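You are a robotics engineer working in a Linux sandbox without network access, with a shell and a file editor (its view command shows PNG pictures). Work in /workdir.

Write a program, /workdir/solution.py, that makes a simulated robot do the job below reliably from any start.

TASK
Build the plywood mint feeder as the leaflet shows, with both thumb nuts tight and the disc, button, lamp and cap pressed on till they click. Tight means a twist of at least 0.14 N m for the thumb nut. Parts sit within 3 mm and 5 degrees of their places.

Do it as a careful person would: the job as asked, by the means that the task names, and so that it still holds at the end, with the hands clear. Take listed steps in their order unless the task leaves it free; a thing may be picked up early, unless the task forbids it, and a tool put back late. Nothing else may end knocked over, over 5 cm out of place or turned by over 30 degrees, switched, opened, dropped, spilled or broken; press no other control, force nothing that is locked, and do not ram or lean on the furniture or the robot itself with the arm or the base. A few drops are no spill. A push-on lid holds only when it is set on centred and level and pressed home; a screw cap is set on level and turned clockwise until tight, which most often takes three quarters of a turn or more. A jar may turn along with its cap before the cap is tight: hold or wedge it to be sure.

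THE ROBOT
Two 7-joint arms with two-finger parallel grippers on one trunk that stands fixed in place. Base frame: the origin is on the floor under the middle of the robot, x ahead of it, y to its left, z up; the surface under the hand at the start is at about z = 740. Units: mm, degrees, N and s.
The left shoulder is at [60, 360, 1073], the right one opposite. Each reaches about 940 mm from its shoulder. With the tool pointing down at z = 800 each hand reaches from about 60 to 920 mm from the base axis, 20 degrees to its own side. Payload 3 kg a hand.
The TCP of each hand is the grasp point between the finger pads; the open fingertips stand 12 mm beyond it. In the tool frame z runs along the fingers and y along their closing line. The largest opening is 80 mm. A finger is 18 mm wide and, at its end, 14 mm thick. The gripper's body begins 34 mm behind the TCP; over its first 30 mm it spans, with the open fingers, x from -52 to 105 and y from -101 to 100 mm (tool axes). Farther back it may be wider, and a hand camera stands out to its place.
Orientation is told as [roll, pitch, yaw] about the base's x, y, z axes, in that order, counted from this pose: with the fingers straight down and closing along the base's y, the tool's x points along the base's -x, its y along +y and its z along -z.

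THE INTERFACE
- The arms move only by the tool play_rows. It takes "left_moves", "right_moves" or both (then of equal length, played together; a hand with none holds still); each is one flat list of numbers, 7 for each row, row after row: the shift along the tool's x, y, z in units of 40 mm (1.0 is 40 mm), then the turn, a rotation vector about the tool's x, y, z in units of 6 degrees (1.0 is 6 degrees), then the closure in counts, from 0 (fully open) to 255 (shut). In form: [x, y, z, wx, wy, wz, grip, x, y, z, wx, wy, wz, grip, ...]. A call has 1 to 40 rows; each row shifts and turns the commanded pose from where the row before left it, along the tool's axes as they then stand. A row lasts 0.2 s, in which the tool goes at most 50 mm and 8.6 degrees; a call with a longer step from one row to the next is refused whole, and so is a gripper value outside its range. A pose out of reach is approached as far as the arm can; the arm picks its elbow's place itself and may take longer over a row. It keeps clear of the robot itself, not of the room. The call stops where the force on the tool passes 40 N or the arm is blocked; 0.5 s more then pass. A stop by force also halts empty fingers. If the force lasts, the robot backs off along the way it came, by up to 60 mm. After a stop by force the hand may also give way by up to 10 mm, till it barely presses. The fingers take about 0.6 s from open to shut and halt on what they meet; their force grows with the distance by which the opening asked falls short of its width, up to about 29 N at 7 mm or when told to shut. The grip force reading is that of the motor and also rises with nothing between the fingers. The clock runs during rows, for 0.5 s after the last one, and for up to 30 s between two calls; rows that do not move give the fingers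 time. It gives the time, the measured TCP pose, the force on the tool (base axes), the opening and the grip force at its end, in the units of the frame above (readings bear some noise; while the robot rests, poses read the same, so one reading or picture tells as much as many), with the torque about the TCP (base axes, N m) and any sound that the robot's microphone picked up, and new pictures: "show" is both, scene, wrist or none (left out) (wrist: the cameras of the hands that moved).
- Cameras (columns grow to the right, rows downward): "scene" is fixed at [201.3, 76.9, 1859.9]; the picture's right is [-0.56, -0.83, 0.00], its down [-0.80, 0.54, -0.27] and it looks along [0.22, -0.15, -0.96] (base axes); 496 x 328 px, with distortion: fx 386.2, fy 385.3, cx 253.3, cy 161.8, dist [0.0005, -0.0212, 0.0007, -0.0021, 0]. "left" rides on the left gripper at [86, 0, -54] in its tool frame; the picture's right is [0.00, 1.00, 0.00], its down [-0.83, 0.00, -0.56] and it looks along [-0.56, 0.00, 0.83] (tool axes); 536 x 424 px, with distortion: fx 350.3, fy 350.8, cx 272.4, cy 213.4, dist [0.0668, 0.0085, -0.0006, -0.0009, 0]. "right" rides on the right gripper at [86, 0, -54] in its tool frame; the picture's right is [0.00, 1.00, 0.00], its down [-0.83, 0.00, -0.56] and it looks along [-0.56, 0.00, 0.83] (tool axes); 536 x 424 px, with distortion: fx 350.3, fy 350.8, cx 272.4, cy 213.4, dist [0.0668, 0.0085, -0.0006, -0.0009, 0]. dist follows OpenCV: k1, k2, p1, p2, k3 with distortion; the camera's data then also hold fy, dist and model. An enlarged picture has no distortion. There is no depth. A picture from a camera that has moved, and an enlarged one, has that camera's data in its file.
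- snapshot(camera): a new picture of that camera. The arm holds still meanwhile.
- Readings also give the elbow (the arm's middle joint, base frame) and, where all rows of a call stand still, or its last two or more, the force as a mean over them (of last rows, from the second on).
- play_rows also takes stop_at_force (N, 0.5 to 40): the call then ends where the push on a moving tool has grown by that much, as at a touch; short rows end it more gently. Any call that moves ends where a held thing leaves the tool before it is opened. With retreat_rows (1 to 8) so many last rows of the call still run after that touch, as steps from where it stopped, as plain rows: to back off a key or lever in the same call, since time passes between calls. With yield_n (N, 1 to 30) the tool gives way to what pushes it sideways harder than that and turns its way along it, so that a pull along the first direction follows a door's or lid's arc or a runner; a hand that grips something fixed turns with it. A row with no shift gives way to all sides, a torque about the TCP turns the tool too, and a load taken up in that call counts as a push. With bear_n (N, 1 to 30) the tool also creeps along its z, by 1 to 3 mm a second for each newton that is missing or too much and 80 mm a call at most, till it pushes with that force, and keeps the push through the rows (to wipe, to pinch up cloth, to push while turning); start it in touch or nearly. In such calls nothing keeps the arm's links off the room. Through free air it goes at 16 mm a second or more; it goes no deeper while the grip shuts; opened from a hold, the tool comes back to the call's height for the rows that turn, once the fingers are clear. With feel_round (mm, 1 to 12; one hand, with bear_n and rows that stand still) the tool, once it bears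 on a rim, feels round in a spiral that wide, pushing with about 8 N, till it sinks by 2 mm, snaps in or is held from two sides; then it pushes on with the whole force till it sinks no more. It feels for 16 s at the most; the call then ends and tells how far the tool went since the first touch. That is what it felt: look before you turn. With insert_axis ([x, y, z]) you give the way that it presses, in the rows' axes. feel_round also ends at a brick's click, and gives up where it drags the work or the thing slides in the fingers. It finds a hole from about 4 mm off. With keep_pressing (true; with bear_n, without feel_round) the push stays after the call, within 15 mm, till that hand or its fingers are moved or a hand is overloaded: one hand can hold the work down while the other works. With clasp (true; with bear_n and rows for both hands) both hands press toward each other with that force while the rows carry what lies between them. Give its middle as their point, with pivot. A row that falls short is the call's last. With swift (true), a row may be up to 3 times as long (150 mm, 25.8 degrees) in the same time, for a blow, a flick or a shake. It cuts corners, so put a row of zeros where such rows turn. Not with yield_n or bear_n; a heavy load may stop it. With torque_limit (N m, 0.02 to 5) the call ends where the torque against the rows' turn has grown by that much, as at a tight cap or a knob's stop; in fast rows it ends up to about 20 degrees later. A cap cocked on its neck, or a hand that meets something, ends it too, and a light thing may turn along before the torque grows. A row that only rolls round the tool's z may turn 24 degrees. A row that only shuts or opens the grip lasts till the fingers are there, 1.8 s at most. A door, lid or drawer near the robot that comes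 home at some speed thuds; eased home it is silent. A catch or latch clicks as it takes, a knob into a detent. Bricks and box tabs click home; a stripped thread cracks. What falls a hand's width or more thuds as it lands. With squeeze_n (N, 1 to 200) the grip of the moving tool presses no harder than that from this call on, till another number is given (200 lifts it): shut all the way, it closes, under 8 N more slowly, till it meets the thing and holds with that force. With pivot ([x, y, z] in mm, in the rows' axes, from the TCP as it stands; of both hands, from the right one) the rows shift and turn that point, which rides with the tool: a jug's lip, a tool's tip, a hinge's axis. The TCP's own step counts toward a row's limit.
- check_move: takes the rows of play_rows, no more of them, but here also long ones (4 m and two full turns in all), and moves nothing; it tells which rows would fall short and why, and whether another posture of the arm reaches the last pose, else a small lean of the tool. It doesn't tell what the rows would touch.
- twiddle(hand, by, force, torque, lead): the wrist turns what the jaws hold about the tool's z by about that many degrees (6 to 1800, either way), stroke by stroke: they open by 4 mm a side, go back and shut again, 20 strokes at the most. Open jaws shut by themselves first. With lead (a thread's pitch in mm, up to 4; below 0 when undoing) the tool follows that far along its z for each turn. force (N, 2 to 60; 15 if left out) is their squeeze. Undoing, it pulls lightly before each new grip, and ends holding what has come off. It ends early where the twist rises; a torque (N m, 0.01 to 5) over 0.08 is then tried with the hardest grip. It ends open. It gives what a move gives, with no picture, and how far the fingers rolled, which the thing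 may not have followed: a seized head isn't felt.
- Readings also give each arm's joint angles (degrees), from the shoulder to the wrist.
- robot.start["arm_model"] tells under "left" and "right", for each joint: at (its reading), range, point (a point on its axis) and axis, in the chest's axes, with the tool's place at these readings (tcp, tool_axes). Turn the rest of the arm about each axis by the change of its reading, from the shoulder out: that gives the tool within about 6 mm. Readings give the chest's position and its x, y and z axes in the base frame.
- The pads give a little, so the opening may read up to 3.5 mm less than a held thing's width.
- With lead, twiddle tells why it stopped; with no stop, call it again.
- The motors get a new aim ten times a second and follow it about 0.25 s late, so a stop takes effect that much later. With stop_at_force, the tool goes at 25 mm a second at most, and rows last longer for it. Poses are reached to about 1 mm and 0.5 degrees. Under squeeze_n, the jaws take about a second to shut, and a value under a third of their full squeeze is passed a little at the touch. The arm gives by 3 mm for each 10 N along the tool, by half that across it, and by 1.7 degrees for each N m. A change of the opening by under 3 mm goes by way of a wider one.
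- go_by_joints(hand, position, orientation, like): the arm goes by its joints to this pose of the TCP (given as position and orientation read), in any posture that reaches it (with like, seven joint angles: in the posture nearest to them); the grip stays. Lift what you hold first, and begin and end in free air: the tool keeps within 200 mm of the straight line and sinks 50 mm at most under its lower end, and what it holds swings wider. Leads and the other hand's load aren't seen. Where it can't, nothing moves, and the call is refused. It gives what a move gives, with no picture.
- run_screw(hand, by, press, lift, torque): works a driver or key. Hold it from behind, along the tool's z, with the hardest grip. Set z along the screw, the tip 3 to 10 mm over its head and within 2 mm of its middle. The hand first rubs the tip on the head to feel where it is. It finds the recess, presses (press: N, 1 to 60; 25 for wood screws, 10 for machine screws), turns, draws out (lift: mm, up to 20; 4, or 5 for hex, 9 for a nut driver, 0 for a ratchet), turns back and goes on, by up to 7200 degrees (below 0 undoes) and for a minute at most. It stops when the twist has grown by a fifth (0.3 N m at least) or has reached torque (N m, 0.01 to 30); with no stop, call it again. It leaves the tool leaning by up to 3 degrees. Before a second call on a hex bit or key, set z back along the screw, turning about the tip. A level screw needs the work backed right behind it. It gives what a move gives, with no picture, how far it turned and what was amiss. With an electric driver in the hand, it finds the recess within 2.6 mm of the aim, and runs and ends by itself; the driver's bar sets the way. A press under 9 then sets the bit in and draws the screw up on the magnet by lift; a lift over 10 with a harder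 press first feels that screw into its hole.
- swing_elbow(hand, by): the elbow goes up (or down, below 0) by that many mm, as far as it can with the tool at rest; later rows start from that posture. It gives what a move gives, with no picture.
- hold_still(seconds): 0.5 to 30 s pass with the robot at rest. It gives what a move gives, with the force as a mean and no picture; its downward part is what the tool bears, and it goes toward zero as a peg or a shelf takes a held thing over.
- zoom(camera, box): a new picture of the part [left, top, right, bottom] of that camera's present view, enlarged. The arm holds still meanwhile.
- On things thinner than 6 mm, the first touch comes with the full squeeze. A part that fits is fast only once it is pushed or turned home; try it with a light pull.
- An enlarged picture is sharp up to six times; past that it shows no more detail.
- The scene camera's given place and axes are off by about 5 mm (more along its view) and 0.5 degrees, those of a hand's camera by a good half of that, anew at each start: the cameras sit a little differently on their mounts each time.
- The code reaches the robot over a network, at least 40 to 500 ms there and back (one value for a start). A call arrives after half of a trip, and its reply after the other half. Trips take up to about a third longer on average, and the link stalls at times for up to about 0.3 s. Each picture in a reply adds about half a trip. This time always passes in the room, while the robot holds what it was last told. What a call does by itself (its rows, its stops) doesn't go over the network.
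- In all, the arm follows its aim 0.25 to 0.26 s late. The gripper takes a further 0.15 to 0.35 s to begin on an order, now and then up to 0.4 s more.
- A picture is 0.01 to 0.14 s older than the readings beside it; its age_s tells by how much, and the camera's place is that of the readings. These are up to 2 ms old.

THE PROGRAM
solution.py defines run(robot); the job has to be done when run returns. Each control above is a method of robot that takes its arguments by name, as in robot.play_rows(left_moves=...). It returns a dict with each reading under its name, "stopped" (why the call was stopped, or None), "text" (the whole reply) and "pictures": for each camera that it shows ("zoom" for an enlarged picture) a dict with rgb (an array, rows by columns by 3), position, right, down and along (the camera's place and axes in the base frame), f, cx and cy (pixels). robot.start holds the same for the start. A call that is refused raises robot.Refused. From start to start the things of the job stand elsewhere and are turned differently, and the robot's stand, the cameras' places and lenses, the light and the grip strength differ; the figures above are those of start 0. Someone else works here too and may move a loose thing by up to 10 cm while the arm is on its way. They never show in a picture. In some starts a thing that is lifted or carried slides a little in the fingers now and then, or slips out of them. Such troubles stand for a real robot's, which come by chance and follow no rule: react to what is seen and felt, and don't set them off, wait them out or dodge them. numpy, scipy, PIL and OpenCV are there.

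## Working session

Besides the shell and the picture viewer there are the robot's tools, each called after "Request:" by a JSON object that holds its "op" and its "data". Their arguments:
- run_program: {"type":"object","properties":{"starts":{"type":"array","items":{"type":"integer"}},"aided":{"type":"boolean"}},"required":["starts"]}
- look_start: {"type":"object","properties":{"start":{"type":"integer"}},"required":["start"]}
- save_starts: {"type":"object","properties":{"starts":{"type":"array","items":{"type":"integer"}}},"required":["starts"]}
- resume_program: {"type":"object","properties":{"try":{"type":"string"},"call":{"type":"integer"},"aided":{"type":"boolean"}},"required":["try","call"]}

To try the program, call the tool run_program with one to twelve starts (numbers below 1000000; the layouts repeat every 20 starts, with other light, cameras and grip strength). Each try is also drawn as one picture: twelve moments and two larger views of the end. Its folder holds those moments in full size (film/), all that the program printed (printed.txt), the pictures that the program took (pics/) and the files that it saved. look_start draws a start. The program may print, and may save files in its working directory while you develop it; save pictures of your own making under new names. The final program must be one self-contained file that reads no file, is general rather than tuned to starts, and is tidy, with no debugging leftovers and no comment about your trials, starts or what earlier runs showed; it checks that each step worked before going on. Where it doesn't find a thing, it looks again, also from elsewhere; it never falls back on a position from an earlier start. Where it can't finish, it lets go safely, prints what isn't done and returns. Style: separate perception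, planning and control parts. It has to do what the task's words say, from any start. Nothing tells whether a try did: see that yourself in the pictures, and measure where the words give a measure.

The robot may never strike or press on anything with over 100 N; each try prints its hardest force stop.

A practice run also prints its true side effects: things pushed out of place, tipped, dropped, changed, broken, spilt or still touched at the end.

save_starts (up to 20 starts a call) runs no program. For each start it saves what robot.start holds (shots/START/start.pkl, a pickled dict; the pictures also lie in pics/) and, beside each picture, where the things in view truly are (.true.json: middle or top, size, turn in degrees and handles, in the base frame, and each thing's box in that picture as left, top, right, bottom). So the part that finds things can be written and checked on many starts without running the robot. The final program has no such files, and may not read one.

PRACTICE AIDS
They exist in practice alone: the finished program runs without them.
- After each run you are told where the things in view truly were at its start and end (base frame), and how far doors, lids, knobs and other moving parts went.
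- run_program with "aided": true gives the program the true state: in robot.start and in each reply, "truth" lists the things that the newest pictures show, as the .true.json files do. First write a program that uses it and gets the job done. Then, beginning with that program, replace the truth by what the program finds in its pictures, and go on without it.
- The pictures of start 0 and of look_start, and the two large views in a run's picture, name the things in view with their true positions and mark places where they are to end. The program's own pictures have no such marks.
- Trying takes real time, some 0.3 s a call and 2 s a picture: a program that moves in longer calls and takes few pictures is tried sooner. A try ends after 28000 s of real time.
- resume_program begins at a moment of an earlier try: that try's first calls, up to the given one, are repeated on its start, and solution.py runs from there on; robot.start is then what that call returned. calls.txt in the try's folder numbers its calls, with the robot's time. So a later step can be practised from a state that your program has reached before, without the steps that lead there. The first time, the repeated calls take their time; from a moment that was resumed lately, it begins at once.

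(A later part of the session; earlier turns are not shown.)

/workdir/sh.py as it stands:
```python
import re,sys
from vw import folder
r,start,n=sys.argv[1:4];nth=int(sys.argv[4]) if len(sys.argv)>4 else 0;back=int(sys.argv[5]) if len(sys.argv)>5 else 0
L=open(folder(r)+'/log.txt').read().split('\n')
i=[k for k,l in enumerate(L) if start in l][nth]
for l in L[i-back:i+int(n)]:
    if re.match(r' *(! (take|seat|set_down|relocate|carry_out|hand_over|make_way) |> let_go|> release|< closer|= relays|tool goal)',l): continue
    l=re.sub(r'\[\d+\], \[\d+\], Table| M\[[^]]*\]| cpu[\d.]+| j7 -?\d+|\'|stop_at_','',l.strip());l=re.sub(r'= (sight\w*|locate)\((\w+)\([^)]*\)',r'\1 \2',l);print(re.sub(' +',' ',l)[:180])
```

```bash
cd /workdir && grep -c 'leant on' runs/03[024]_start*/log.txt | grep -v ':0'; echo "== 210"; python3 sh.py 35_210 'do not close on the lamp' 34 0 9 | grep -v '^#.*R[0-9][0-9] \|^#.*L[0-9][0-9] ' | cut -c1-170; cat src/d_search.py
```

```text
== 210
> take(way[lamp right w16 gap28 room8.0 c2.3 lean0 (641.6 -102.9 819.7 y-94.9 t0.0)])
#260 545s R4 [752.2 -99.8 834.1] F[-0.1 -0.4 -0.1] w28.0 {force: 7}
sight lamp, view73, 110) -> True (751.9 -98.6 740.0 y-15.9 t0.0) 
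> grasp(lamp(751.9 -98.6 740.0 y-15.9 t0.0), Grip, 740.00)
#262 548s R4 [750.4 -99.3 787.7] F[-0.3 -0.6 0.3] w28.0 {force: 4}
#263 549s R1 [752.6 -98.4 789.4] F[ 0.3 -0.1 -0.9] w28.0 {force: 4}
#264 551s R9 [753.6 -98.5 773.1] F[ 0.1 -0.3 -0.5] w28.0 {force: 5}
#265 552s R1 [753.6 -98.4 773. ] F[-0.2 -0.1 0.7] w0.2
! grasp Setback the fingers do not close on the lamp as they should
! attempt Setback the fingers do not close on the lamp as they should
#266 554s R1 [753.6 -98.4 773.1] F[-0.1 0.4 0.4] w27.9
#267 555s R6 [752.9 -98.7 834.4] F[ 0.9 0.5 -0.6] w27.9
> attempt(step:lamp)
> take(way[lamp right w16 gap28 room2.8 c3.2 lean0 (641.6 -102.9 819.7 y-94.9 t0.0)])
#269 558s R9 [752. -98.5 851.5] F[-1. 0.2 0.6] w27.9
#270 559s R2 [752.1 -99.3 833.3] F[-0.2 -0.2 -0.7] w27.9 {force: 7}
= find(lamp, , [751.91 -98.61 756. ], 110) -> Finding lamp(798.6 -151.9 740.0 y-82.6 t0.0) match 0.71
sight lamp, view74, 110) -> True (798.6 -151.9 740.0 y-82.6 t0.0) 
! attempt Setback the lamp does not lie as it was first seen
#272 561s R1 [752.1 -99.4 833.2] F[-0.7 0.7 0.7] w27.9
#273 562s R6 [752.2 -99. 894.5] F[-0.3 -0.1 0.4] w27.9
> attempt(step:lamp)
> take(way[lamp right w16 gap28 room1.9 c5.1 lean0 (641.6 -102.9 819.7 y-94.9 t0.0)])
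#276 569s R2 [ 799.4 -152.2 833.8] F[0.6 0.9 0.3] w27.9 {force: 7}
= find(lamp, , [ 798.6 -151.86 756. ], 110) -> Finding lamp(693.1 -110.8 754.0 y-45.6 t0.0) match 0.00
sight lamp, view75, 110) -> False (798.6 -151.9 740.0 y-82.6 t0.0) 
> seek(lamp(798.6 -151.9 740.0 y-82.6 t0.0), [ 798.6 -151.86 756. ])
> closer([ 798.6 -151.86 756. ], 400)
= find(lamp, , [ 798.6 -151.86 756. ], 300) -> Finding lamp(798.9 -152.5 740.0 y-85.1 t0.0) match 0.79
= glimpse(lamp(798.6 -151.9 740.0 y-82.6 t0.0), [view76], [ 798.6 -151.86 756. ]) -> [1] [[ 799. -153. 756.]]
> look_round(lamp(798.6 -151.9 740.0 y-82.6 t0.0), [ 798.94 -152.55 756. ])


# ======================================================================================
# Perception: finding things by colour and shape
# ======================================================================================

# The share of a thing's edges that proves it to be there, whatever its colours, if it shows from three sides.
UNMISTAKABLE = 0.6


def likeness(seen, expected, latitude=1.0):
    """From 0 to 1, how well colours match those expected, with allowance for light and shade."""
    power = np.einsum("...i,...i", expected, expected)
    product = np.einsum("...i,...i", seen, expected)
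    light = np.maximum(product / power, 0.05)
    hue = (np.einsum("...i,...i", seen, seen) - product ** 2 / power) / (4 + 0.05 * light * np.sqrt(power)) ** 2
    return 1 / (1 + (hue / (2.5 * latitude) + (np.log(light) / 0.5) ** 2) ** 2)


def balance(camera, views):
    """Sets a camera's gains so that the commonest colour, which is the table's, reads as in the models."""
    pixels = np.vstack([view.smooth[::6, ::6].reshape(-1, 3) for view in views]) + 0.1
    commonest = max(pixels[::len(pixels) // 60], key=lambda colour: likeness(pixels, colour).sum())
    typical = np.median(pixels[likeness(pixels, commonest) > 0.5], axis=0)
    camera.gain = np.float32(ALBEDO[MATERIAL["table"]] / typical)


class Table:
    """The height and the outline of the table, and the patches of it that were seen bare."""

    CELL = 5.0

    def __init__(self, views, height):
        self.height = height
        x, y = np.meshgrid(np.arange(0, 1200, self.CELL), np.arange(-1000, 1000, self.CELL), indexing="ij")
        self.cells = np.stack([x, y, np.full(x.shape, height)], -1)
        bare = np.zeros(x.shape, bool)
        for view in views:
            pixels = view.project(self.cells)
            bare |= view.inside(pixels) & (likeness(view.colours(pixels), ALBEDO[MATERIAL["table"]]) > 0.7)
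        _, labels = cv2.connectedComponents(cv2.erode(np.uint8(bare), np.ones((3, 3))))
        largest = labels == np.bincount(labels[labels > 0]).argmax()
        self.sides = ConvexHull(self.cells[largest][:, :2]).equations - [0, 0, 1.5 * self.CELL]
        self.space = cv2.distanceTransform(np.uint8(bare), cv2.DIST_L2, 5) * self.CELL

    def holds(self, points, margin=0.0):
        return (points[:, :2] @ self.sides[:, :2].T + self.sides[:, 2]).max(1) < -margin


class Evidence:
    """A view at half size, and how far the things known so far explain it.

    Leniency, from 0 to 1, is how far a pixel that nothing explains speaks for a thing of another colour.
    """

    # How far a pixel of any colour counts as explained: beyond the table, on print or a rim, and through a hole.
    BEYOND, BLURRED, THROUGH = 0.6, 0.8, 0.93

    def __init__(self, view, things, table, leniency=0.0):
        self.view, self.leniency = view, leniency
        self.size = (view.size + 1) // 2
        self.pixels = 2.0 * np.stack(np.meshgrid(*map(np.arange, self.size)), -1).reshape(-1, 2)
        everywhere = np.arange(len(self.pixels))
        self.depth, self.material, self.colour, owner = view.render(self.pixels, things)
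        self.usable = ~self.grown(self.material == MATERIAL["hand"], 7)
        beyond = ~table.holds(self.meet(everywhere, table.height), 3) & (owner < 0)
        self.excused = np.select([beyond, self.material == MATERIAL["paper"]], [self.BEYOND, self.BLURRED])
        seen = (view.smooth[::2, ::2] * view.camera.gain).reshape(-1, 3)
        light = (seen.sum(1) / self.colour.sum(1))[self.usable & ~beyond]
        self.seen = seen / np.float32(np.median(light) if len(light) else 1)
        # A colour other than plywood's is not excused where a known part should show.
        foreign = np.isin(owner, [k for k, thing in enumerate(things) if thing.kind in KIT])
        for name in ("wood", "cut"):
            foreign[foreign] = likeness(self.seen[foreign], ALBEDO[MATERIAL[name]]) < 0.3
        for k, thing in enumerate(things):
            if thing.kind in STANDS:
                self.excused[self.outline(thing) & (owner != k) & ~foreign] = self.THROUGH
        self.known = np.zeros(len(self.pixels), np.float32)
        self.explain(everywhere)

    def grown(self, mask, by):
        return cv2.dilate(np.uint8(mask).reshape(self.size[::-1]), np.ones((by, by))).ravel() > 0

    def meet(self, index, height):
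        """Where the rays of some pixels come down to a height."""
        rays, eye = self.view.rays(self.pixels[index]), self.view.T[:3, 3]
        return eye + rays * ((height - eye[2]) / np.minimum(rays[:, 2], -0.05))[:, None]

    def outline(self, thing):
        corners = np.int32(np.clip(self.view.project(thing.cloud) / 2 + 0.5, -9999, 9999))
        return cv2.fillConvexPoly(np.zeros(self.size[::-1], np.uint8), cv2.convexHull(corners), 1).ravel() > 0

    def explain(self, index):
        """Rates from 0 to 1 how well the models account for the colours of some pixels."""
        seen, colour = self.seen[index], self.colour[index]
        beside = np.take(self.colour, index + np.outer([1, -1], [1, self.size[0]]).reshape(4, 1), 0, mode="clip")
        doubtful = (abs(beside - colour).sum(2) > 60).any(0)
        doubtful |= (self.material[index] == MATERIAL["shade"]) & (seen.sum(1) < 150)
        latitude = np.where(self.material[index] == MATERIAL["table"], 0.3, 1)
        shadow = likeness(seen, 0.65 * colour, latitude) * np.where(self.material[index] == MATERIAL["grey"], 0.6, 0.9)
        excused = np.maximum(self.excused[index], np.where(doubtful, self.BLURRED, 0.25))
        self.known[index] = np.max([likeness(seen, colour, latitude), shadow, excused], axis=0)

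    def cover(self, thing):
        """The pixels that a thing would cover, with its depth, material and colour there."""
        index = np.flatnonzero(self.grown(self.outline(thing), 3))
        depth, material, colour, owner = self.view.render(self.pixels[index], [thing])
        nearer = (owner == 0) & (depth < self.depth[index]) & self.usable[index]
        return index[nearer], depth[nearer], material[nearer], colour[nearer]

    def gain(self, thing):
        """By how many pixels a thing would explain the view better, and how many it would cover.

        Wood on wood tells nothing and is left out.
        """
        index, _, material, colour = self.cover(thing)
        like = np.maximum(likeness(self.seen[index], colour), self.leniency * (1 - self.known[index]))
        telling = (material != MATERIAL["wood"]) | (self.material[index] != material)
        telling |= likeness(self.colour[index], colour) < 0.8
        return np.array([(like - self.known[index])[telling].sum(), telling.sum()])

    def add(self, thing):
        index, depth, material, colour = self.cover(thing)
        outline = self.outline(thing)
        self.excused[outline & (thing.kind in STANDS)] = self.THROUGH
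        self.depth[index], self.material[index], self.colour[index] = depth, material, colour
        if thing.kind in KIT:
            self.excused[index] = self.BLURRED * (material == MATERIAL["paper"])
        self.explain(np.flatnonzero(self.grown(outline, 5)))


class Figure:
    """Coloured points that stand for a kind of thing.

    Given a way in which it rests, the figure has its lowest point at height 0; else it has its middle there.
    """

    def __init__(self, kind, rest=None):
        free = rest is None
        thing = Thing(kind, np.eye(4) if free else rest)
        cloud, middle = thing.cloud, thing.middle
        self.kind, self.bulk = kind, thing.bulk
        self.T = shifted(thing.T, -np.r_[middle[:2], middle[2] if free else cloud[:, 2].min()])
        self.radius = norm(np.ptp(cloud, axis=0)[:2 + free]) / 2
        samples = []
        for solid in thing.solids:
            points, normals, side = solid.surface(max(np.sqrt(len(cloud)) / 6, 2.5))
            T = self.T @ solid.at
            material = np.where(side, MATERIAL[solid.side], MATERIAL[solid.face])
            samples.append(np.c_[apply(T, points), normals @ T[:3, :3].T, solid.areas(side), material])
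        samples = np.vstack(samples)
        outside = samples[:, :3] + 0.4 * samples[:, 3:6]
        hidden = np.any([solid.holds(apply(inv(self.T @ solid.at), outside)) for solid in thing.solids], axis=0)
        samples = np.float32(np.random.default_rng(0).permutation(samples[~hidden & (free | (samples[:, 5] > -0.3))]))
        self.points, self.normals, self.areas = samples[:, :3], samples[:, 3:6], samples[:, 6]
        self.materials = samples[:, 7].astype(int)
        self.colours = shaded(self.materials, self.normals[:, 2])

    def score(self, positions, turns, evidence, count):
        """For each position and rotation, how much better the figure would explain the views."""
        points, normals, areas = self.points[:count], self.normals[:count], self.areas[:count]
        turns = np.float32(turns.as_matrix())
        colours = shaded(self.materials[:count], turns[:, 2] @ normals.T)
        gain, covered = np.zeros((2, len(positions)))
        for e in evidence:
            view, T = e.view, np.float32(e.view.T)
            margin = -self.radius * view.focus[0] / norm(positions - T[:3, 3], axis=1)
            rows = np.flatnonzero(view.inside(view.project(positions), margin[:, None]))
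            if not len(rows):
                continue
            to_view = turns[rows].transpose(0, 2, 1) @ T[:3, :3]
            local = points @ to_view + np.float32(apply(inv(T), positions[rows]))[:, None]
            depth = np.maximum(local[..., 2], 20)
            u, v = (np.rint((local[..., k] / depth * view.focus[k] + view.centre[k]) / 2).astype(int) for k in (0, 1))
            inside = (u >= 0) & (u < e.size[0]) & (v >= 0) & (v < e.size[1])
            index = (v * e.size[0] + u) * inside
            size = np.maximum(-np.einsum("...i,...i", normals @ to_view, local), 0) * areas / depth ** 3
            size *= (inside & e.usable[index] & (depth < e.depth[index] + 3)) * view.focus[0] ** 2 / 4
            known = e.known[index]
            leniency = max(self.kind == "leaflet", e.leniency)
            like = np.maximum(likeness(e.seen[index], colours[rows]), leniency * (1 - known))
            gain[rows] += (size * (like - known)).sum(1)
            covered[rows] += size.sum(1)
        scale = self.areas.sum() / areas.sum()
        return gain * scale / np.sqrt(covered * scale + self.bulk / 8)

    def rate(self, places, evidence, count):
        """The scores of rows of x, y, z and yaw."""
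        return self.score(places[:, :3], Rotation.from_euler("z", places[:, 3:], degrees=True), evidence, count)

    def seeds(self, e, heights, chance):
        """Places that put a point of the figure on an unexplained pixel of its colour."""
        weight = self.areas * (0.3 + np.maximum(self.normals[:, 2], 0))
        _, patch = cv2.connectedComponents(np.uint8((e.known < 0.5) & e.usable).reshape(e.size[::-1]))
        patch = patch.ravel()
        share = (patch > 0) / np.sqrt(np.bincount(patch)[patch] + self.bulk / 8) + 1e-12
        index = chance.choice(len(patch), min(20 * np.count_nonzero(patch), 20000), p=share / share.sum())
        point = chance.choice(len(weight), len(index), p=weight / weight.sum())
        match = (likeness(e.seen[index], self.colours[point]) > 0.7) | (chance.random(len(index)) < e.leniency / 4)
        index, offset = index[match], self.points[point[match]]
        z, yaw = chance.choice(heights, len(index)), chance.uniform(-180, 180, len(index))
        turned = (offset[:, 0] + 1j * offset[:, 1]) * np.exp(1j * np.radians(yaw))
        return np.c_[e.meet(index, z + offset[:, 2])[:, :2] - np.c_[turned.real, turned.imag], z, yaw]

    def search(self, evidence, heights, allowed):
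        """The best few places of the figure among those allowed, as pairs of a score and a thing."""
        chance = np.random.default_rng(0)
        places = np.vstack([self.seeds(e, heights, chance) for e in evidence])
        places = chance.permutation(places[allowed(places)])[:2500]
        scores = self.rate(places, evidence, 60) if len(places) else np.zeros(1)
        wander = np.array([3 + self.radius / 12, 3 + self.radius / 12, 0, 6 + 300 / self.radius])
        found = []
        wanted = 8 if self.radius < 20 else 5
        for _ in range(9 + wanted):
            least = 0.3 * max((score for score, _ in found), default=0)
            if scores.max() <= least or sum(score > least for score, _ in found) >= wanted:
                break
            best = places[scores.argmax()]
            apart = norm(places[:, :3] - best[:3], axis=1) / (8 + self.radius / 4)
            apart += abs(wrap(places[:, 3] - best[3])) / 150
            share = 1.0
            while share > 0.15:
                tries = best + np.vstack([np.zeros(4), share * wander * chance.normal(size=(40, 4))])
                merit = self.rate(tries, evidence, 1200 if self.radius > 150 else 250)
                share *= 0.95 if merit.max() > max(merit[0], 0) * 1.01 + 0.1 else 0.55
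                best, score = tries[merit.argmax()], max(merit.max(), 0)
            thing = Thing(self.kind, pose(*best) @ self.T)
            if self.radius < 50:
                gain, covered = sum(e.gain(thing) for e in evidence)
                score = max(gain, 0) / np.sqrt(covered + self.bulk / 8)
            scores[apart < (1 if score else 2.2)] = -np.inf
            found += [(score, thing)] if score else []
        return found

    def climb(self, thing, evidence, floor):
        """The best pose, turned any way and not below a floor, that small steps from that of a thing lead to."""
        chance = np.random.default_rng(0)
        T = thing.T @ inv(self.T)
        position, turn = T[:3, 3], Rotation.from_matrix(T[:3, :3])
        wander = np.repeat([2 + self.radius / 20, 4 + 200 / self.radius], 3)
        share = 1.0
        while share > 0.12:
            steps = np.vstack([np.zeros(6), share * wander * chance.normal(size=(70, 6))])
            positions, turns = position + steps[:, :3], Rotation.from_rotvec(steps[:, 3:], degrees=True) * turn
            positions[:, 2] = np.maximum(positions[:, 2], floor - (turns.as_matrix()[:, 2] @ self.points.T).min(1))
            merit = self.score(positions, turns, evidence, 500)
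            share *= 0.97 if merit.max() > max(merit[0], 0) * 1.005 + 0.05 else 0.6
            position, turn = positions[merit.argmax()], turns[merit.argmax()]
        return Thing(self.kind, frame(position, turn.as_matrix()) @ self.T)

    def turned_about(self, point, evidence):
        """The thing with its middle at a point, in the few unlike ways in which it best fits there."""
        turns = Rotation.random(1500, random_state=0)
        scores = self.score(np.tile(point, (len(turns), 1)), turns, evidence, 150)
        found = []
        for k in np.argsort(-scores)[:60]:
            thing = Thing(self.kind, frame(point, turns[k].as_matrix()) @ self.T)
            if len(found) < 4 and all(angle_between(thing, other) > 45 for other in found):
                found.append(thing)
        return found


def angle_between(a, b):
    """By how much two poses of a thing are turned against each other, as far as that shows."""
    if a.kind in ROUND:
        return np.degrees(np.arccos(np.clip(a.T[:3, 2] @ b.T[:3, 2], -1, 1)))
    turns = (0, 180) if a.kind in TWO_FOLD else (0,)
    return min(norm(untwist(inv(a.T) @ b.T @ pose(yaw=turn))[3:]) for turn in turns)


def plainest(thing):
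    """Of the poses that leave a thing looking the same, one with its top up and, if it is round, its x level."""
    T = thing.T
    if thing.kind in REVERSIBLE and T[2, 2] < 0:
        T = T @ pose(z=REVERSIBLE[thing.kind], roll=180)
    if thing.kind in ROUND:
        T = T @ pose(yaw=-np.degrees(np.arctan2(T[2, 0], T[2, 1])))
    return T


def same_pose(a, b):
    """Whether two poses of a thing are so alike that one edge fit serves for both."""
    return angle_between(a, b) < 25 and norm(a.T[:3, 3] - b.T[:3, 3]) < 4 + a.radius / 6


def floors(kind, upright, table):
    """The heights at which a thing rests on the table or on its stand."""
    if not upright or kind not in STANDS:
        return table.height + np.zeros(1)
    return table.height + np.array([0, STANDS[kind]] if kind in RISERS else [STANDS[kind]])


class Finding:
    """A pose of a thing; its merit ranks it among others, and its match, up to 1, tells how sure it is."""

    def __init__(self, thing, score=0.0):
        self.thing = thing
        self.odds = 1.0 if thing.upright else 0.75 if thing.T[2, 2] > -0.5 else 0.45
        self.merit, self.match, self.gain, self.edges = score * self.odds, 0.0, 0.0, 0.0

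    def refine(self, evidence, world, table, free=False):
        """Fits the thing to the edges in the views that show most of it; unless free, it keeps its rest."""
        thing = self.thing
        views = [e.view for e in sorted(evidence, key=lambda e: -(e.outline(thing) & e.usable).sum())[:3]]
        loose, turn = 1.5 + thing.radius / 50, 1.5 + 100 / thing.radius
        levels = floors(thing.kind, thing.upright, table)
        if free:
            fit(thing, views, world, (loose, loose, loose, 1.5 * turn, 1.5 * turn, 1.5 * turn),
                frame(thing.middle, np.eye(3)))
            thing.T = plainest(thing)
        elif len(levels) > 1 and len(views) > 1 and thing.T[2, 3] < levels[1] + 1 and tilt_of(thing.T) < 0.1:
            fit(thing, views, world, (loose, loose, 8, 0, 0, turn))
            thing.T[2, 3] = levels[abs(levels - thing.T[2, 3]).argmin()]
        self.edges = fit(thing, views, world, (loose, loose, 0, 0, 0, turn))
        self.gain, covered = sum(e.gain(thing) for e in evidence)
        covered += thing.bulk / 8
        self.merit = self.gain / np.sqrt(covered) * (0.1 + self.edges) ** 2 * self.odds
        self.match = self.edges * np.sqrt(np.clip(4 * self.gain / covered, 0, 1))
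        return self

    def rival(self, evidence):
        """The likeliest pose among those that are merely turned on the spot."""
        middle = pose(*self.thing.middle)
        turned = [Thing(self.thing.kind, middle @ pose(yaw=turn) @ inv(middle) @ self.thing.T)
                  for turn in (range(15, 360, 15) if self.thing.kind == "disc" else [180])]
        return Finding(max(turned, key=lambda thing: sum(e.gain(thing)[0] for e in evidence)))


def search(kind, evidence, world, table, near, reach, height):
    """The likeliest poses of a thing that rests on the table, on its stand, on a known thing or at a given height."""
    tops = {round(thing.T[2, 3] + solid.high) for thing in world if tilt_of(thing.T) < 3
            for solid in thing.solids if solid.at[2, 2] == 1} if kind not in FURNITURE and not height else ()
    ground = cKDTree(np.vstack([np.zeros((1, 3))] + [thing.cloud for thing in world]))
    found = []
    for k, rest in enumerate(rests(kind)):
        levels = [height] if height else floors(kind, k == 0, table)

        def allowed(places):
            borne = np.isin(places[:, 2], levels) | (ground.query(places[:, :3], distance_upper_bound=4)[0] < 4)
            return borne & (norm(places[:, :2] - near[:2], axis=1) < reach) & table.holds(places)

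        figure, own = Figure(kind, rest), []
        heights = levels if k == 0 and kind in RACKED else np.r_[np.repeat(levels, 1 + len(tops) // 6), list(tops)]
        for score, thing in sorted(figure.search(evidence, heights, allowed), key=lambda pair: -pair[0]):
            if not any(same_pose(thing, other.thing) for other in own):
                own.append(Finding(thing, score * 0.9 ** len(own)))
        found += own
    return sorted(found, key=lambda finding: -finding.merit)


def find(kind, evidence, world, table, near=np.zeros(2), reach=np.inf, height=None):
    """The best supported finding of a thing of this kind; one without a match if there is none."""
    found = search(kind, evidence, world, table, near, reach, height)
    if not found:
        return Finding(Thing(kind, np.eye(4)))
    share, count = (0.5, 3) if found[0].thing.radius > 50 else (0.4, 8)
    short = [finding for finding in found if finding.merit >= share * found[0].merit][:count]
    best = max((finding.refine(evidence, world, table) for finding in short), key=lambda finding: finding.merit)
    if kind not in TWO_FOLD and not (kind in ROUND and abs(best.thing.T[2, 2]) > 0.9):
        best = max(best, best.rival(evidence).refine(evidence, world, table), key=lambda finding: finding.gain)
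    return best


def rough_poses(kind, evidence, world, table, near, reach):
    """Where a thing might rest at any height up to that of the things round it, the likeliest first."""
    ground = np.vstack([[(*near[:2], table.height)], *(thing.cloud for thing in world if thing.kind != "leaflet")])
    top = ground[norm(ground[:, :2] - near[:2], axis=1) < reach + Thing(kind, np.eye(4)).radius, 2].max()

    def allowed(places):
        return (norm(places[:, :2] - near[:2], axis=1) < reach) & table.holds(places)

    found = [pair for rest in rests(kind)
             for pair in Figure(kind, rest).search(evidence, np.arange(table.height, top + 8, 4), allowed)]
    return [thing for _, thing in sorted(found, key=lambda pair: -pair[0])]


def find_fallen(kind, evidence, world, table, near, reach, guesses):
    """The best supported finding of a thing that may also lean on others or lie near one of some guessed poses."""
    def rated(thing):
        gain, covered = sum(e.gain(thing) for e in evidence)
        return Finding(thing, gain / np.sqrt(covered + thing.bulk / 8))

    guessed = [Finding(Thing(kind, T)) for T in guesses]
    for finding in guessed:
        finding.match = fit(finding.thing, [e.view for e in evidence], world, (5, 5, 4, 4, 4, 6))
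    guessed.sort(key=lambda finding: -finding.match)
    if guessed and len(evidence) > 2 and guessed[0].match > UNMISTAKABLE:
        return guessed[0]
    plain = find(kind, evidence, world, table, near, reach)
    starts = rough_poses(kind, evidence, world, table, near, reach)[:6] + [plain.thing] * int(plain.gain > 0)
    figure = Figure(kind)
    found = [rated(figure.climb(thing, evidence, table.height)) for thing in starts]
    for best in sorted(found, key=lambda finding: -finding.merit)[:1]:
        found += [rated(figure.climb(thing, evidence, table.height))
                  for thing in figure.turned_about(best.thing.middle, evidence)]
    short = []
    for finding in sorted(found, key=lambda finding: -finding.merit):
        if len(short) < 5 and not any(same_pose(finding.thing, other.thing) for other in short):
            short.append(finding)
    best = max((finding.refine(evidence, world, table, True) for finding in short + guessed[:2]),
               key=lambda finding: finding.merit, default=plain)
    return best if best.merit > 1.25 * plain.merit else plain
```

```bash
cd /workdir && python3 sh.py 35_208 'FORCED DROP button' 70 0 0 | grep -E 'find|glimpse|locate|oddit|look_round|sight_feeder|survey|button\(' | cut -c1-175 | head -30; python3 sh.py 35_203 'the spacer has left' 70 1 0 | grep -E 'find|glimpse|locate|oddit|look_round|sight_feeder|survey' | cut -c1-175 | head -16;  python3 sh.py 35_202 'FORCED DROP bridge' 70 0 0 | grep -E 'find|glimpse|locate|oddit|look_round|sight_feeder|survey' | cut -c1-175 | head -16
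```

```text
> seek(button(636.0 -433.2 740.0 y17.8 t0.0), [ 526.34 -127.44 760. ])
= find(button, , [ 526.34 -127.44 760. ], 300) -> Finding button(576.0 -272.5 748.2 y-92.6 t85.0) match 0.26
= glimpse(button(636.0 -433.2 740.0 y17.8 t0.0), [view68], [ 526.34 -127.44 760. ]) -> [1] [[ 560. -272. 750.]]
> look_round(button(636.0 -433.2 740.0 y17.8 t0.0), [ 560.42 -271.54 749.87])
= sight_feeder(view69, 0.70) -> True deck(497.8 -112.8 831.7 y108.6 t0.0) 
= find(button, , [ 560.42 -271.54 749.87], 60) -> Finding button(0.0 0.0 0.0 y0.0 t0.0) match 0.00
= find_fallen(button, , [ 560.42 -271.54 749.87], 60, []) -> Finding button(0.0 0.0 0.0 y0.0 t0.0) match 0.00 edges 0.00
locate button, [3], [ 560.42 -271.54 749.87], 0.00) -> False (636.0 -433.2 740.0 y17.8 t0.0) 
< look_round False
> look_round(button(636.0 -433.2 740.0 y17.8 t0.0), [494.84 -35.56 837.4 ])
= sight_feeder(view72, 0.70) -> True deck(498.1 -112.6 832.0 y108.5 t0.0) 
= find(button, , [494.84 -35.56 837.4 ], 60) -> Finding button(0.0 0.0 0.0 y0.0 t0.0) match 0.00
= find_fallen(button, , [494.84 -35.56 837.4 ], 60, [15]) -> Finding button(0.0 0.0 0.0 y0.0 t0.0) match 0.00 edges 0.00
locate button, [3], [494.84 -35.56 837.4 ], 0.00) -> False (636.0 -433.2 740.0 y17.8 t0.0) 
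< look_round False
> survey(button)
> find_feeder()
= sight_feeder(view75, 0.70) -> True deck(497.9 -112.5 831.8 y108.6 t0.0) 
= find(button, ) -> Finding button(516.8 -148.2 740.0 y149.9 t0.0) match 0.62
= find(spacer, , [ 525.05 -138.84 760. ], 300) -> Finding spacer(561.0 -67.3 819.0 y145.4 t0.0) match 0.19
= glimpse(spacer(653.4 -213.3 740.0 y-14.5 t0.0), [view112], [ 525.05 -138.84 760. ]) -> [1] [[561. -67. 832.]]
> look_round(spacer(653.4 -213.3 740.0 y-14.5 t0.0), [561.03 -67.27 831.5 ])
= sight_feeder(view113, 0.70) -> True deck(509.9 -73.3 831.5 y-91.7 t0.0) 
= find(spacer, , [561.03 -67.27 831.5 ], 60) -> Finding spacer(0.0 0.0 0.0 y0.0 t0.0) match 0.00
= find_fallen(spacer, , [561.03 -67.27 831.5 ], 60, []) -> Finding spacer(553.1 -71.7 818.4 y122.1 t90.0) match 0.00 edges 0.00
locate spacer, [3], [561.03 -67.27 831.5 ], 0.00) -> False (653.4 -213.3 740.0 y-14.5 t0.0) 
< look_round False
> look_round(spacer(653.4 -213.3 740.0 y-14.5 t0.0), [452.18 -97.75 852.33])
= sight_feeder(view116, 0.70) -> True deck(509.7 -73.0 831.7 y-91.7 t0.0) 
= find(spacer, , [452.18 -97.75 852.33], 60) -> Finding spacer(0.0 0.0 0.0 y0.0 t0.0) match 0.00
= find_fallen(spacer, , [452.18 -97.75 852.33], 60, [20]) -> Finding spacer(0.0 0.0 0.0 y0.0 t0.0) match 0.00 edges 0.00
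locate spacer, [3], [452.18 -97.75 852.33], 0.00) -> False (653.4 -213.3 740.0 y-14.5 t0.0) 
< look_round False
> survey(spacer)
> find_feeder()
= find(bridge, , [545.52 -58.15 760. ], 300) -> Finding bridge(601.1 -19.9 743.0 y60.0 t0.0) match 0.75
= glimpse(bridge(482.3 -39.9 756.0 y-180.0 t0.0), [view97], [545.52 -58.15 760. ]) -> [1] [[601. -20. 746.]]
> look_round(bridge(482.3 -39.9 756.0 y-180.0 t0.0), [601.06 -19.95 746. ])
= sight_feeder(view98, 0.70) -> True deck(631.6 -45.0 831.7 y-90.5 t0.0) 
= find(bridge, , [601.06 -19.95 746. ], 60) -> Finding bridge(607.2 -3.9 821.0 y-57.6 t0.0) match 0.07
= find_fallen(bridge, , [601.06 -19.95 746. ], 60, [6]) -> Finding bridge(607.8 -56.3 830.6 y-119.3 t12.4) match 0.63 edges 0.63
locate bridge, [3], [601.06 -19.95 746. ], 0.00) -> True (607.8 -56.3 830.6 y-119.3 t12.4) 
< look_round True
= find(bridge, , [608.43 -56.52 833.48], 300) -> Finding bridge(568.6 -50.2 756.0 y55.1 t0.0) match 0.59
= glimpse(bridge(607.8 -56.3 830.6 y-119.3 t12.4), [view101], [608.43 -56.52 833.48]) -> [1] [[569. -50. 759.]]
> look_round(bridge(607.8 -56.3 830.6 y-119.3 t12.4), [568.56 -50.22 759. ])
= sight_feeder(view102, 0.70) -> True deck(631.5 -45.1 831.7 y-90.6 t0.0) 
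= find(bridge, , [568.56 -50.22 759. ], 60) -> Finding bridge(620.7 -57.4 825.0 y59.2 t0.0) match 0.38
= find_fallen(bridge, , [568.56 -50.22 759. ], 60, [2]) -> Finding bridge(625.0 0.3 768.4 y155.3 t22.6) match 0.72 edges 0.72
locate bridge, [3], [568.56 -50.22 759. ], 0.00) -> True (625.0 0.3 768.4 y155.3 t22.6) 
< look_round True
```

```bash
cd /workdir && python3 vw.py 35_210:75:lamp 35_208:68,72,73:button,deck 35_203:112,113,114:spacer,disc 35_202:98,99:bridge
```

```text
(no output)
```

View /workdir/v/a.png

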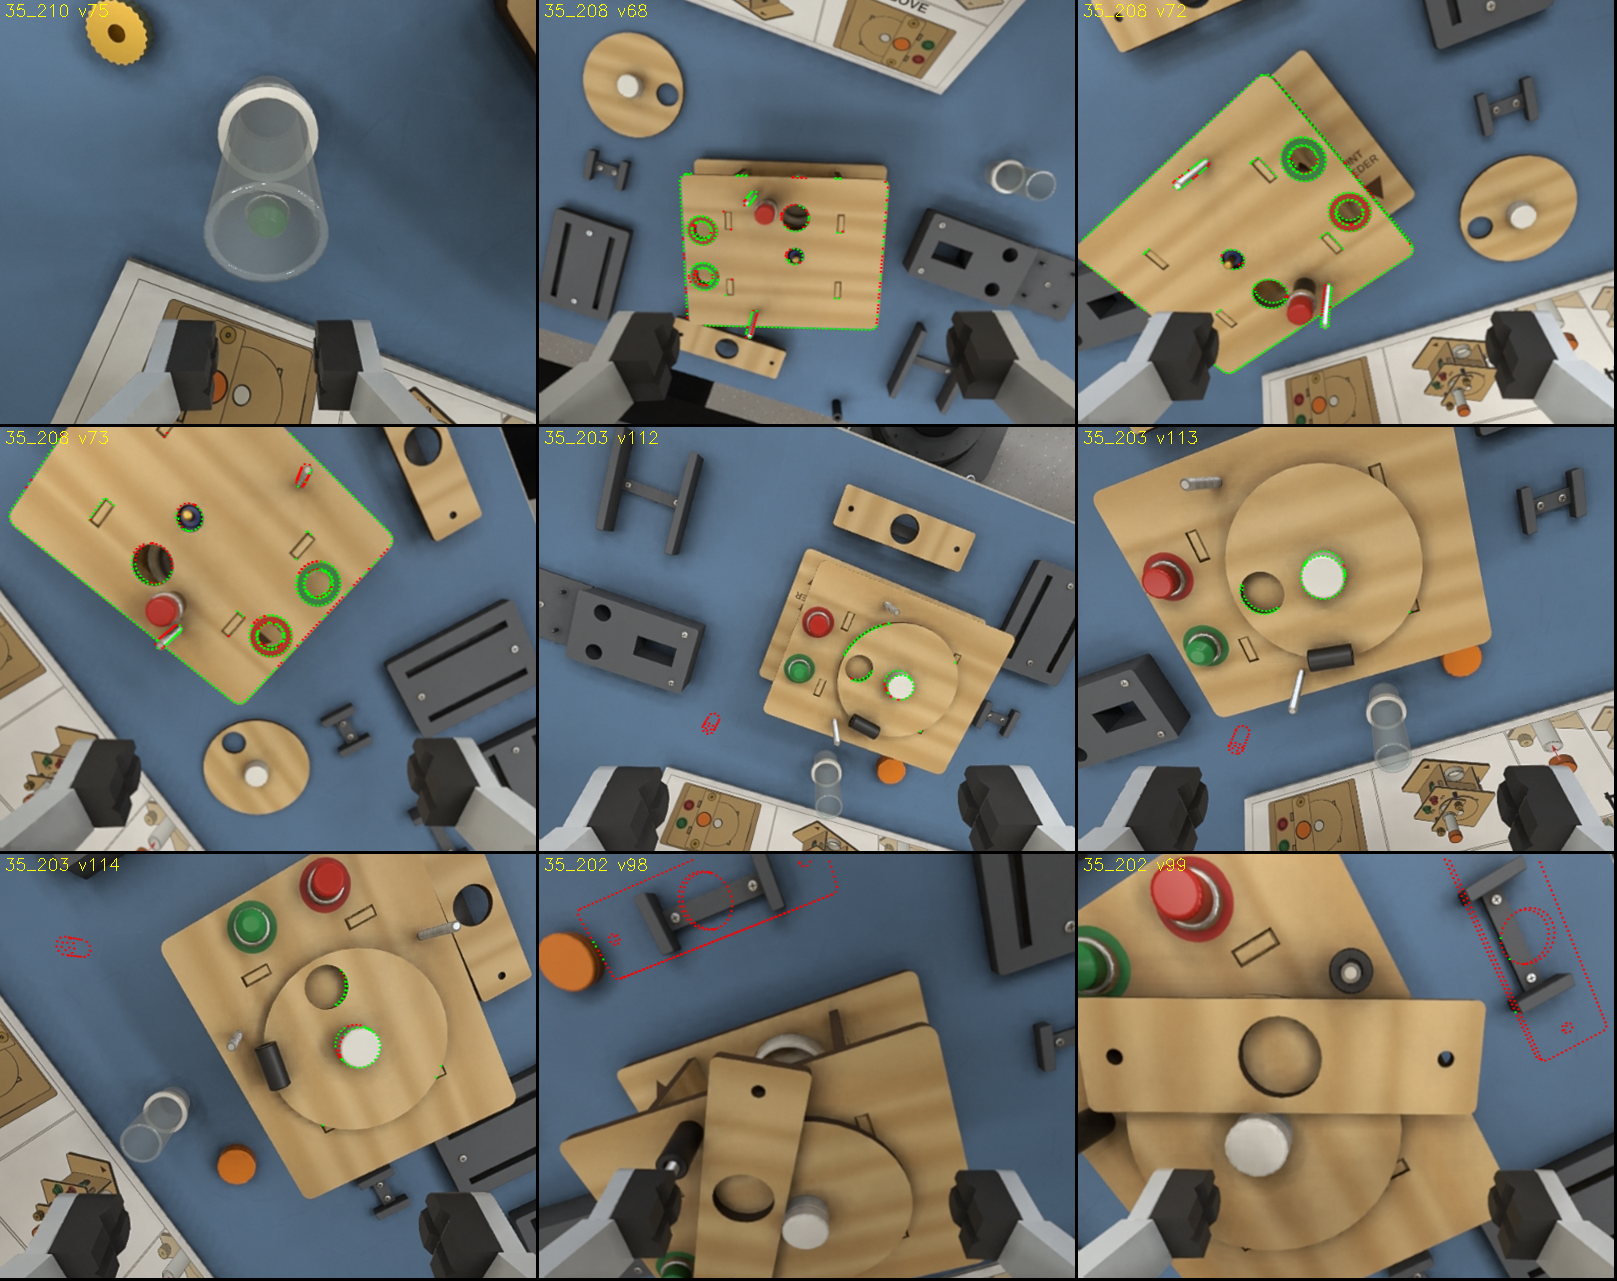

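```bash
cd /workdir && sed -n '/def rays/,/def colours/p;/def render/,/^$/p' src/c_perception.py | head -60; python3 sh.py 35_211 'FORCED DROP wall' 75 0 0 | grep -v '^#.*R[0-9][0-9] \|^#.*L[0-9][0-9] \|closer\|find(' | cut -c1-165 | tail -42; grep -n -E 'the lamp does not lie|sight\(lamp|> relocate|> take\(way\[lamp' runs/035_start213/log.txt | sed 's/  */ /g' | cut -c1-170 | head -14
```

```text
    def rays(self, pixels):
        """Rays of unit depth."""
        return np.c_[(pixels - self.centre) / self.focus, np.ones(len(pixels))] @ self.T[:3, :3].T

    def inside(self, pixels, margin=0.0):
        return ((pixels >= margin) & (pixels <= self.size - 1 - margin)).all(-1)

    def colours(self, pixels):
    def render(self, pixels, things):
        """Depth, material, colour and index of the thing that the models show at these pixels."""
        eye, rays = self.T[:3, 3], self.rays(pixels)
        depth = np.full(len(rays), 1e4)
        material = np.zeros(len(rays), int)
        level = np.ones(len(rays))
        owner = np.full(len(rays), -1)
        directions = unit(rays)
        for k, thing in enumerate([*things, hand_model(self.tool, self.width)]):
            to = thing.T[:3, 3] - eye
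            near = np.flatnonzero(to @ to - (directions @ to) ** 2 < thing.radius ** 2)
            for solid in thing.solids if len(near) else ():
                T = thing.T @ solid.at
                index, far, normal, side = solid.cast(apply(inv(T), eye), rays[near] @ T[:3, :3], depth[near])
                index = near[index]
                depth[index], owner[index], level[index] = far, k, normal @ T[2, :3]
                material[index] = np.where(side, MATERIAL[solid.side], MATERIAL[solid.face])
        return depth, material, shaded(material, level), owner

> look_round(wall(320.1 75.5 743.0 y-90.1 t0.0), [ 422.89 -140.43 792.33])
#123 359s R7 [ 405.4 -134.6 934.1] F[0.2 0. 0.3] w79.6
= sight_feeder(view45, 0.70) -> True base(428.0 -90.9 740.1 y-95.9 t0.0) 
= find_fallen(wall, , [ 422.89 -140.43 792.33], 60, [10]) -> Finding wall(421.3 -147.1 768.5 y-113.8 t87.1) match 0.73 edges 0.73
locate wall, [3], [ 422.89 -140.43 792.33], 0.00) -> True (421.3 -147.1 768.5 y-113.8 t87.1) 
< look_round True
> attempt(step:wall)
= relocations(Scene, wall(421.3 -147.1 768.5 y-113.8 t87.1), step:wall, [29]) -> [] 
> take(way[wall right w6 gap18 room8.0 c1.6 lean0 (422.9 -140.7 743.6 y84.1 t0.0)])
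sight wall, view48, 110) -> True (319.9 125.6 743.0 y89.9 t0.0) 
> grasp(wall(319.9 125.6 743.0 y89.9 t0.0), Grip, 740.00)
#132 392s R3 [319.2 125.7 849. ] F[ 0.7 -0.1 -0.8] w18.0 {force: 4}
#134 400s R1 [319.5 124.7 809.2] F[-1.1 0.9 0.3] w5.7
#135 402s R3 [318.9 124.5 839.6] F[0.1 0.3 0.2] w5.7 {force: 12}
> seat(right, step:wall, 180.00)
sight_held wall, view49, False) -> 1.00 (423.3 -139.4 797.8 y83.8 t0.7) 
= sight_feeder(view50, 0.50) -> True base(427.9 -90.8 739.7 y-95.9 t0.0) 
> insert((422.8 -140.6 743.2 y84.1 t0.0), 9.00, [2], False, None)
#139 410s R3 [ 423.5 -139.8 828.5] F[-0.3 -0.1 1.2] w5.7 {force: 4} TOUCH
< insert False
#142 416s R2 [ 423. -141.2 841.4] F[-0.2 -0.7 0.2] w5.7 {force: 12}
#143 417s R2 [ 421.4 -141. 864.3] F[ 0.4 0.7 -0.4] w5.7
sight_held wall, view51, True) -> 1.00 (421.5 -140.3 798.2 y83.8 t0.3) 
= sight_feeder(view52, 0.50) -> True base(427.9 -90.9 739.7 y-95.9 t0.0) 
> insert((422.7 -140.6 743.2 y84.1 t0.0), 9.00, [2], False, None)
#146 422s R3 [ 421.8 -140.9 831.2] F[0.6 0.5 0.4] w5.7 {force: 4} TOUCH
< insert False
#149 427s R2 [ 421.7 -140.8 844.6] F[ 0.3 -0.5 -0.5] w5.7 {force: 12}
#150 428s R2 [ 422.7 -141.4 864. ] F[ 0.3 0.5 -1.7] w5.7
sight_held wall, view53, True) -> 1.00 (422.4 -140.9 797.6 y84.1 t0.1) 
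= sight_feeder(view54, 0.50) -> True base(427.7 -90.9 740.0 y-95.9 t0.0) 
> insert((422.5 -140.6 743.5 y84.1 t0.0), 9.00, [2], False, None)
#153 432s R3 [ 422.8 -141.2 831. ] F[ 0.5 -0.5 0.7] w5.7 {force: 4} TOUCH
< insert False
#156 438s R2 [ 422.6 -141.5 844.8] F[ 0.4 0. -0.6] w5.7 {force: 12}
#157 439s R2 [ 422.9 -141.7 864.5] F[ 0.3 -0.1 -1.1] w5.7
sight_held wall, view55, True) -> 1.00 (422.9 -141.4 797.9 y84.1 t0.1) 
= sight_feeder(view56, 0.50) -> True base(428.1 -90.8 739.7 y-95.9 t0.0) 
> insert((423.0 -140.6 743.2 y84.1 t0.0), 9.00, [2], False, None)
#160 443s R3 [ 423.2 -141.3 831.1] F[-0.9 0. 2. ] w5.7 {force: 4} TOUCH
< insert False
#163 448s R2 [ 422.9 -141.5 844.4] F[-0.4 -0.6 -1.1] w5.7 {force: 12}
1234: > take(way[lamp right w16 gap28 room4.3 c5.6 lean15 (552.9 -160.3 819.7 y1.0 t0.0)])
1238: = sight(lamp(579.7 -221.9 740.0 y-24.7 t0.0), view180, 110) -> True (583.4 -223.2 748.2 y74.9 t85.0) cpu0.5
1239: ! take Setback the lamp does not lie as it was first seen
1240:! attempt Setback the lamp does not lie as it was first seen
1254: > take(way[lamp right w34 gap46 room5.5 c32.1 lean15 (674.9 -276.2 748.2 y74.9 t85.0)])
1256: = sight(lamp(583.4 -223.2 748.2 y74.9 t85.0), view181, 110) -> True (583.7 -223.3 748.2 y75.5 t85.0) cpu0.3
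1280: > take(way[lamp right w34 gap46 room1.2 c35.8 lean30 (674.8 -276.3 748.2 y75.5 t85.0)])
1283: = sight(lamp(583.7 -223.3 748.2 y75.5 t85.0), view182, 110) -> True (594.0 -236.4 748.2 y77.4 t85.0) cpu0.4
1284: ! take Setback the lamp does not lie as it was first seen
1285: ! make_way Setback the lamp does not lie as it was first seen
1286:! attempt Setback the lamp does not lie as it was first seen
1300: > take(way[lamp right w33 gap45 room2.6 c34.9 lean15 (674.7 -276.6 748.2 y77.4 t85.0)])
1303: = sight(lamp(594.0 -236.4 748.2 y77.4 t85.0), view183, 110) -> True (594.9 -236.4 748.2 y75.9 t85.0) cpu0.4
1399: > relocate(way[lamp left w16 gap24 room8.0 c6.1 lean43 (690.0 260.0 740.0 y120.0 t0.0)])
```

```bash
cd /workdir && python3 vw.py 35_200:190,192,193:cap 35_204:79,81,82:disc
```

```text
(no output)
```

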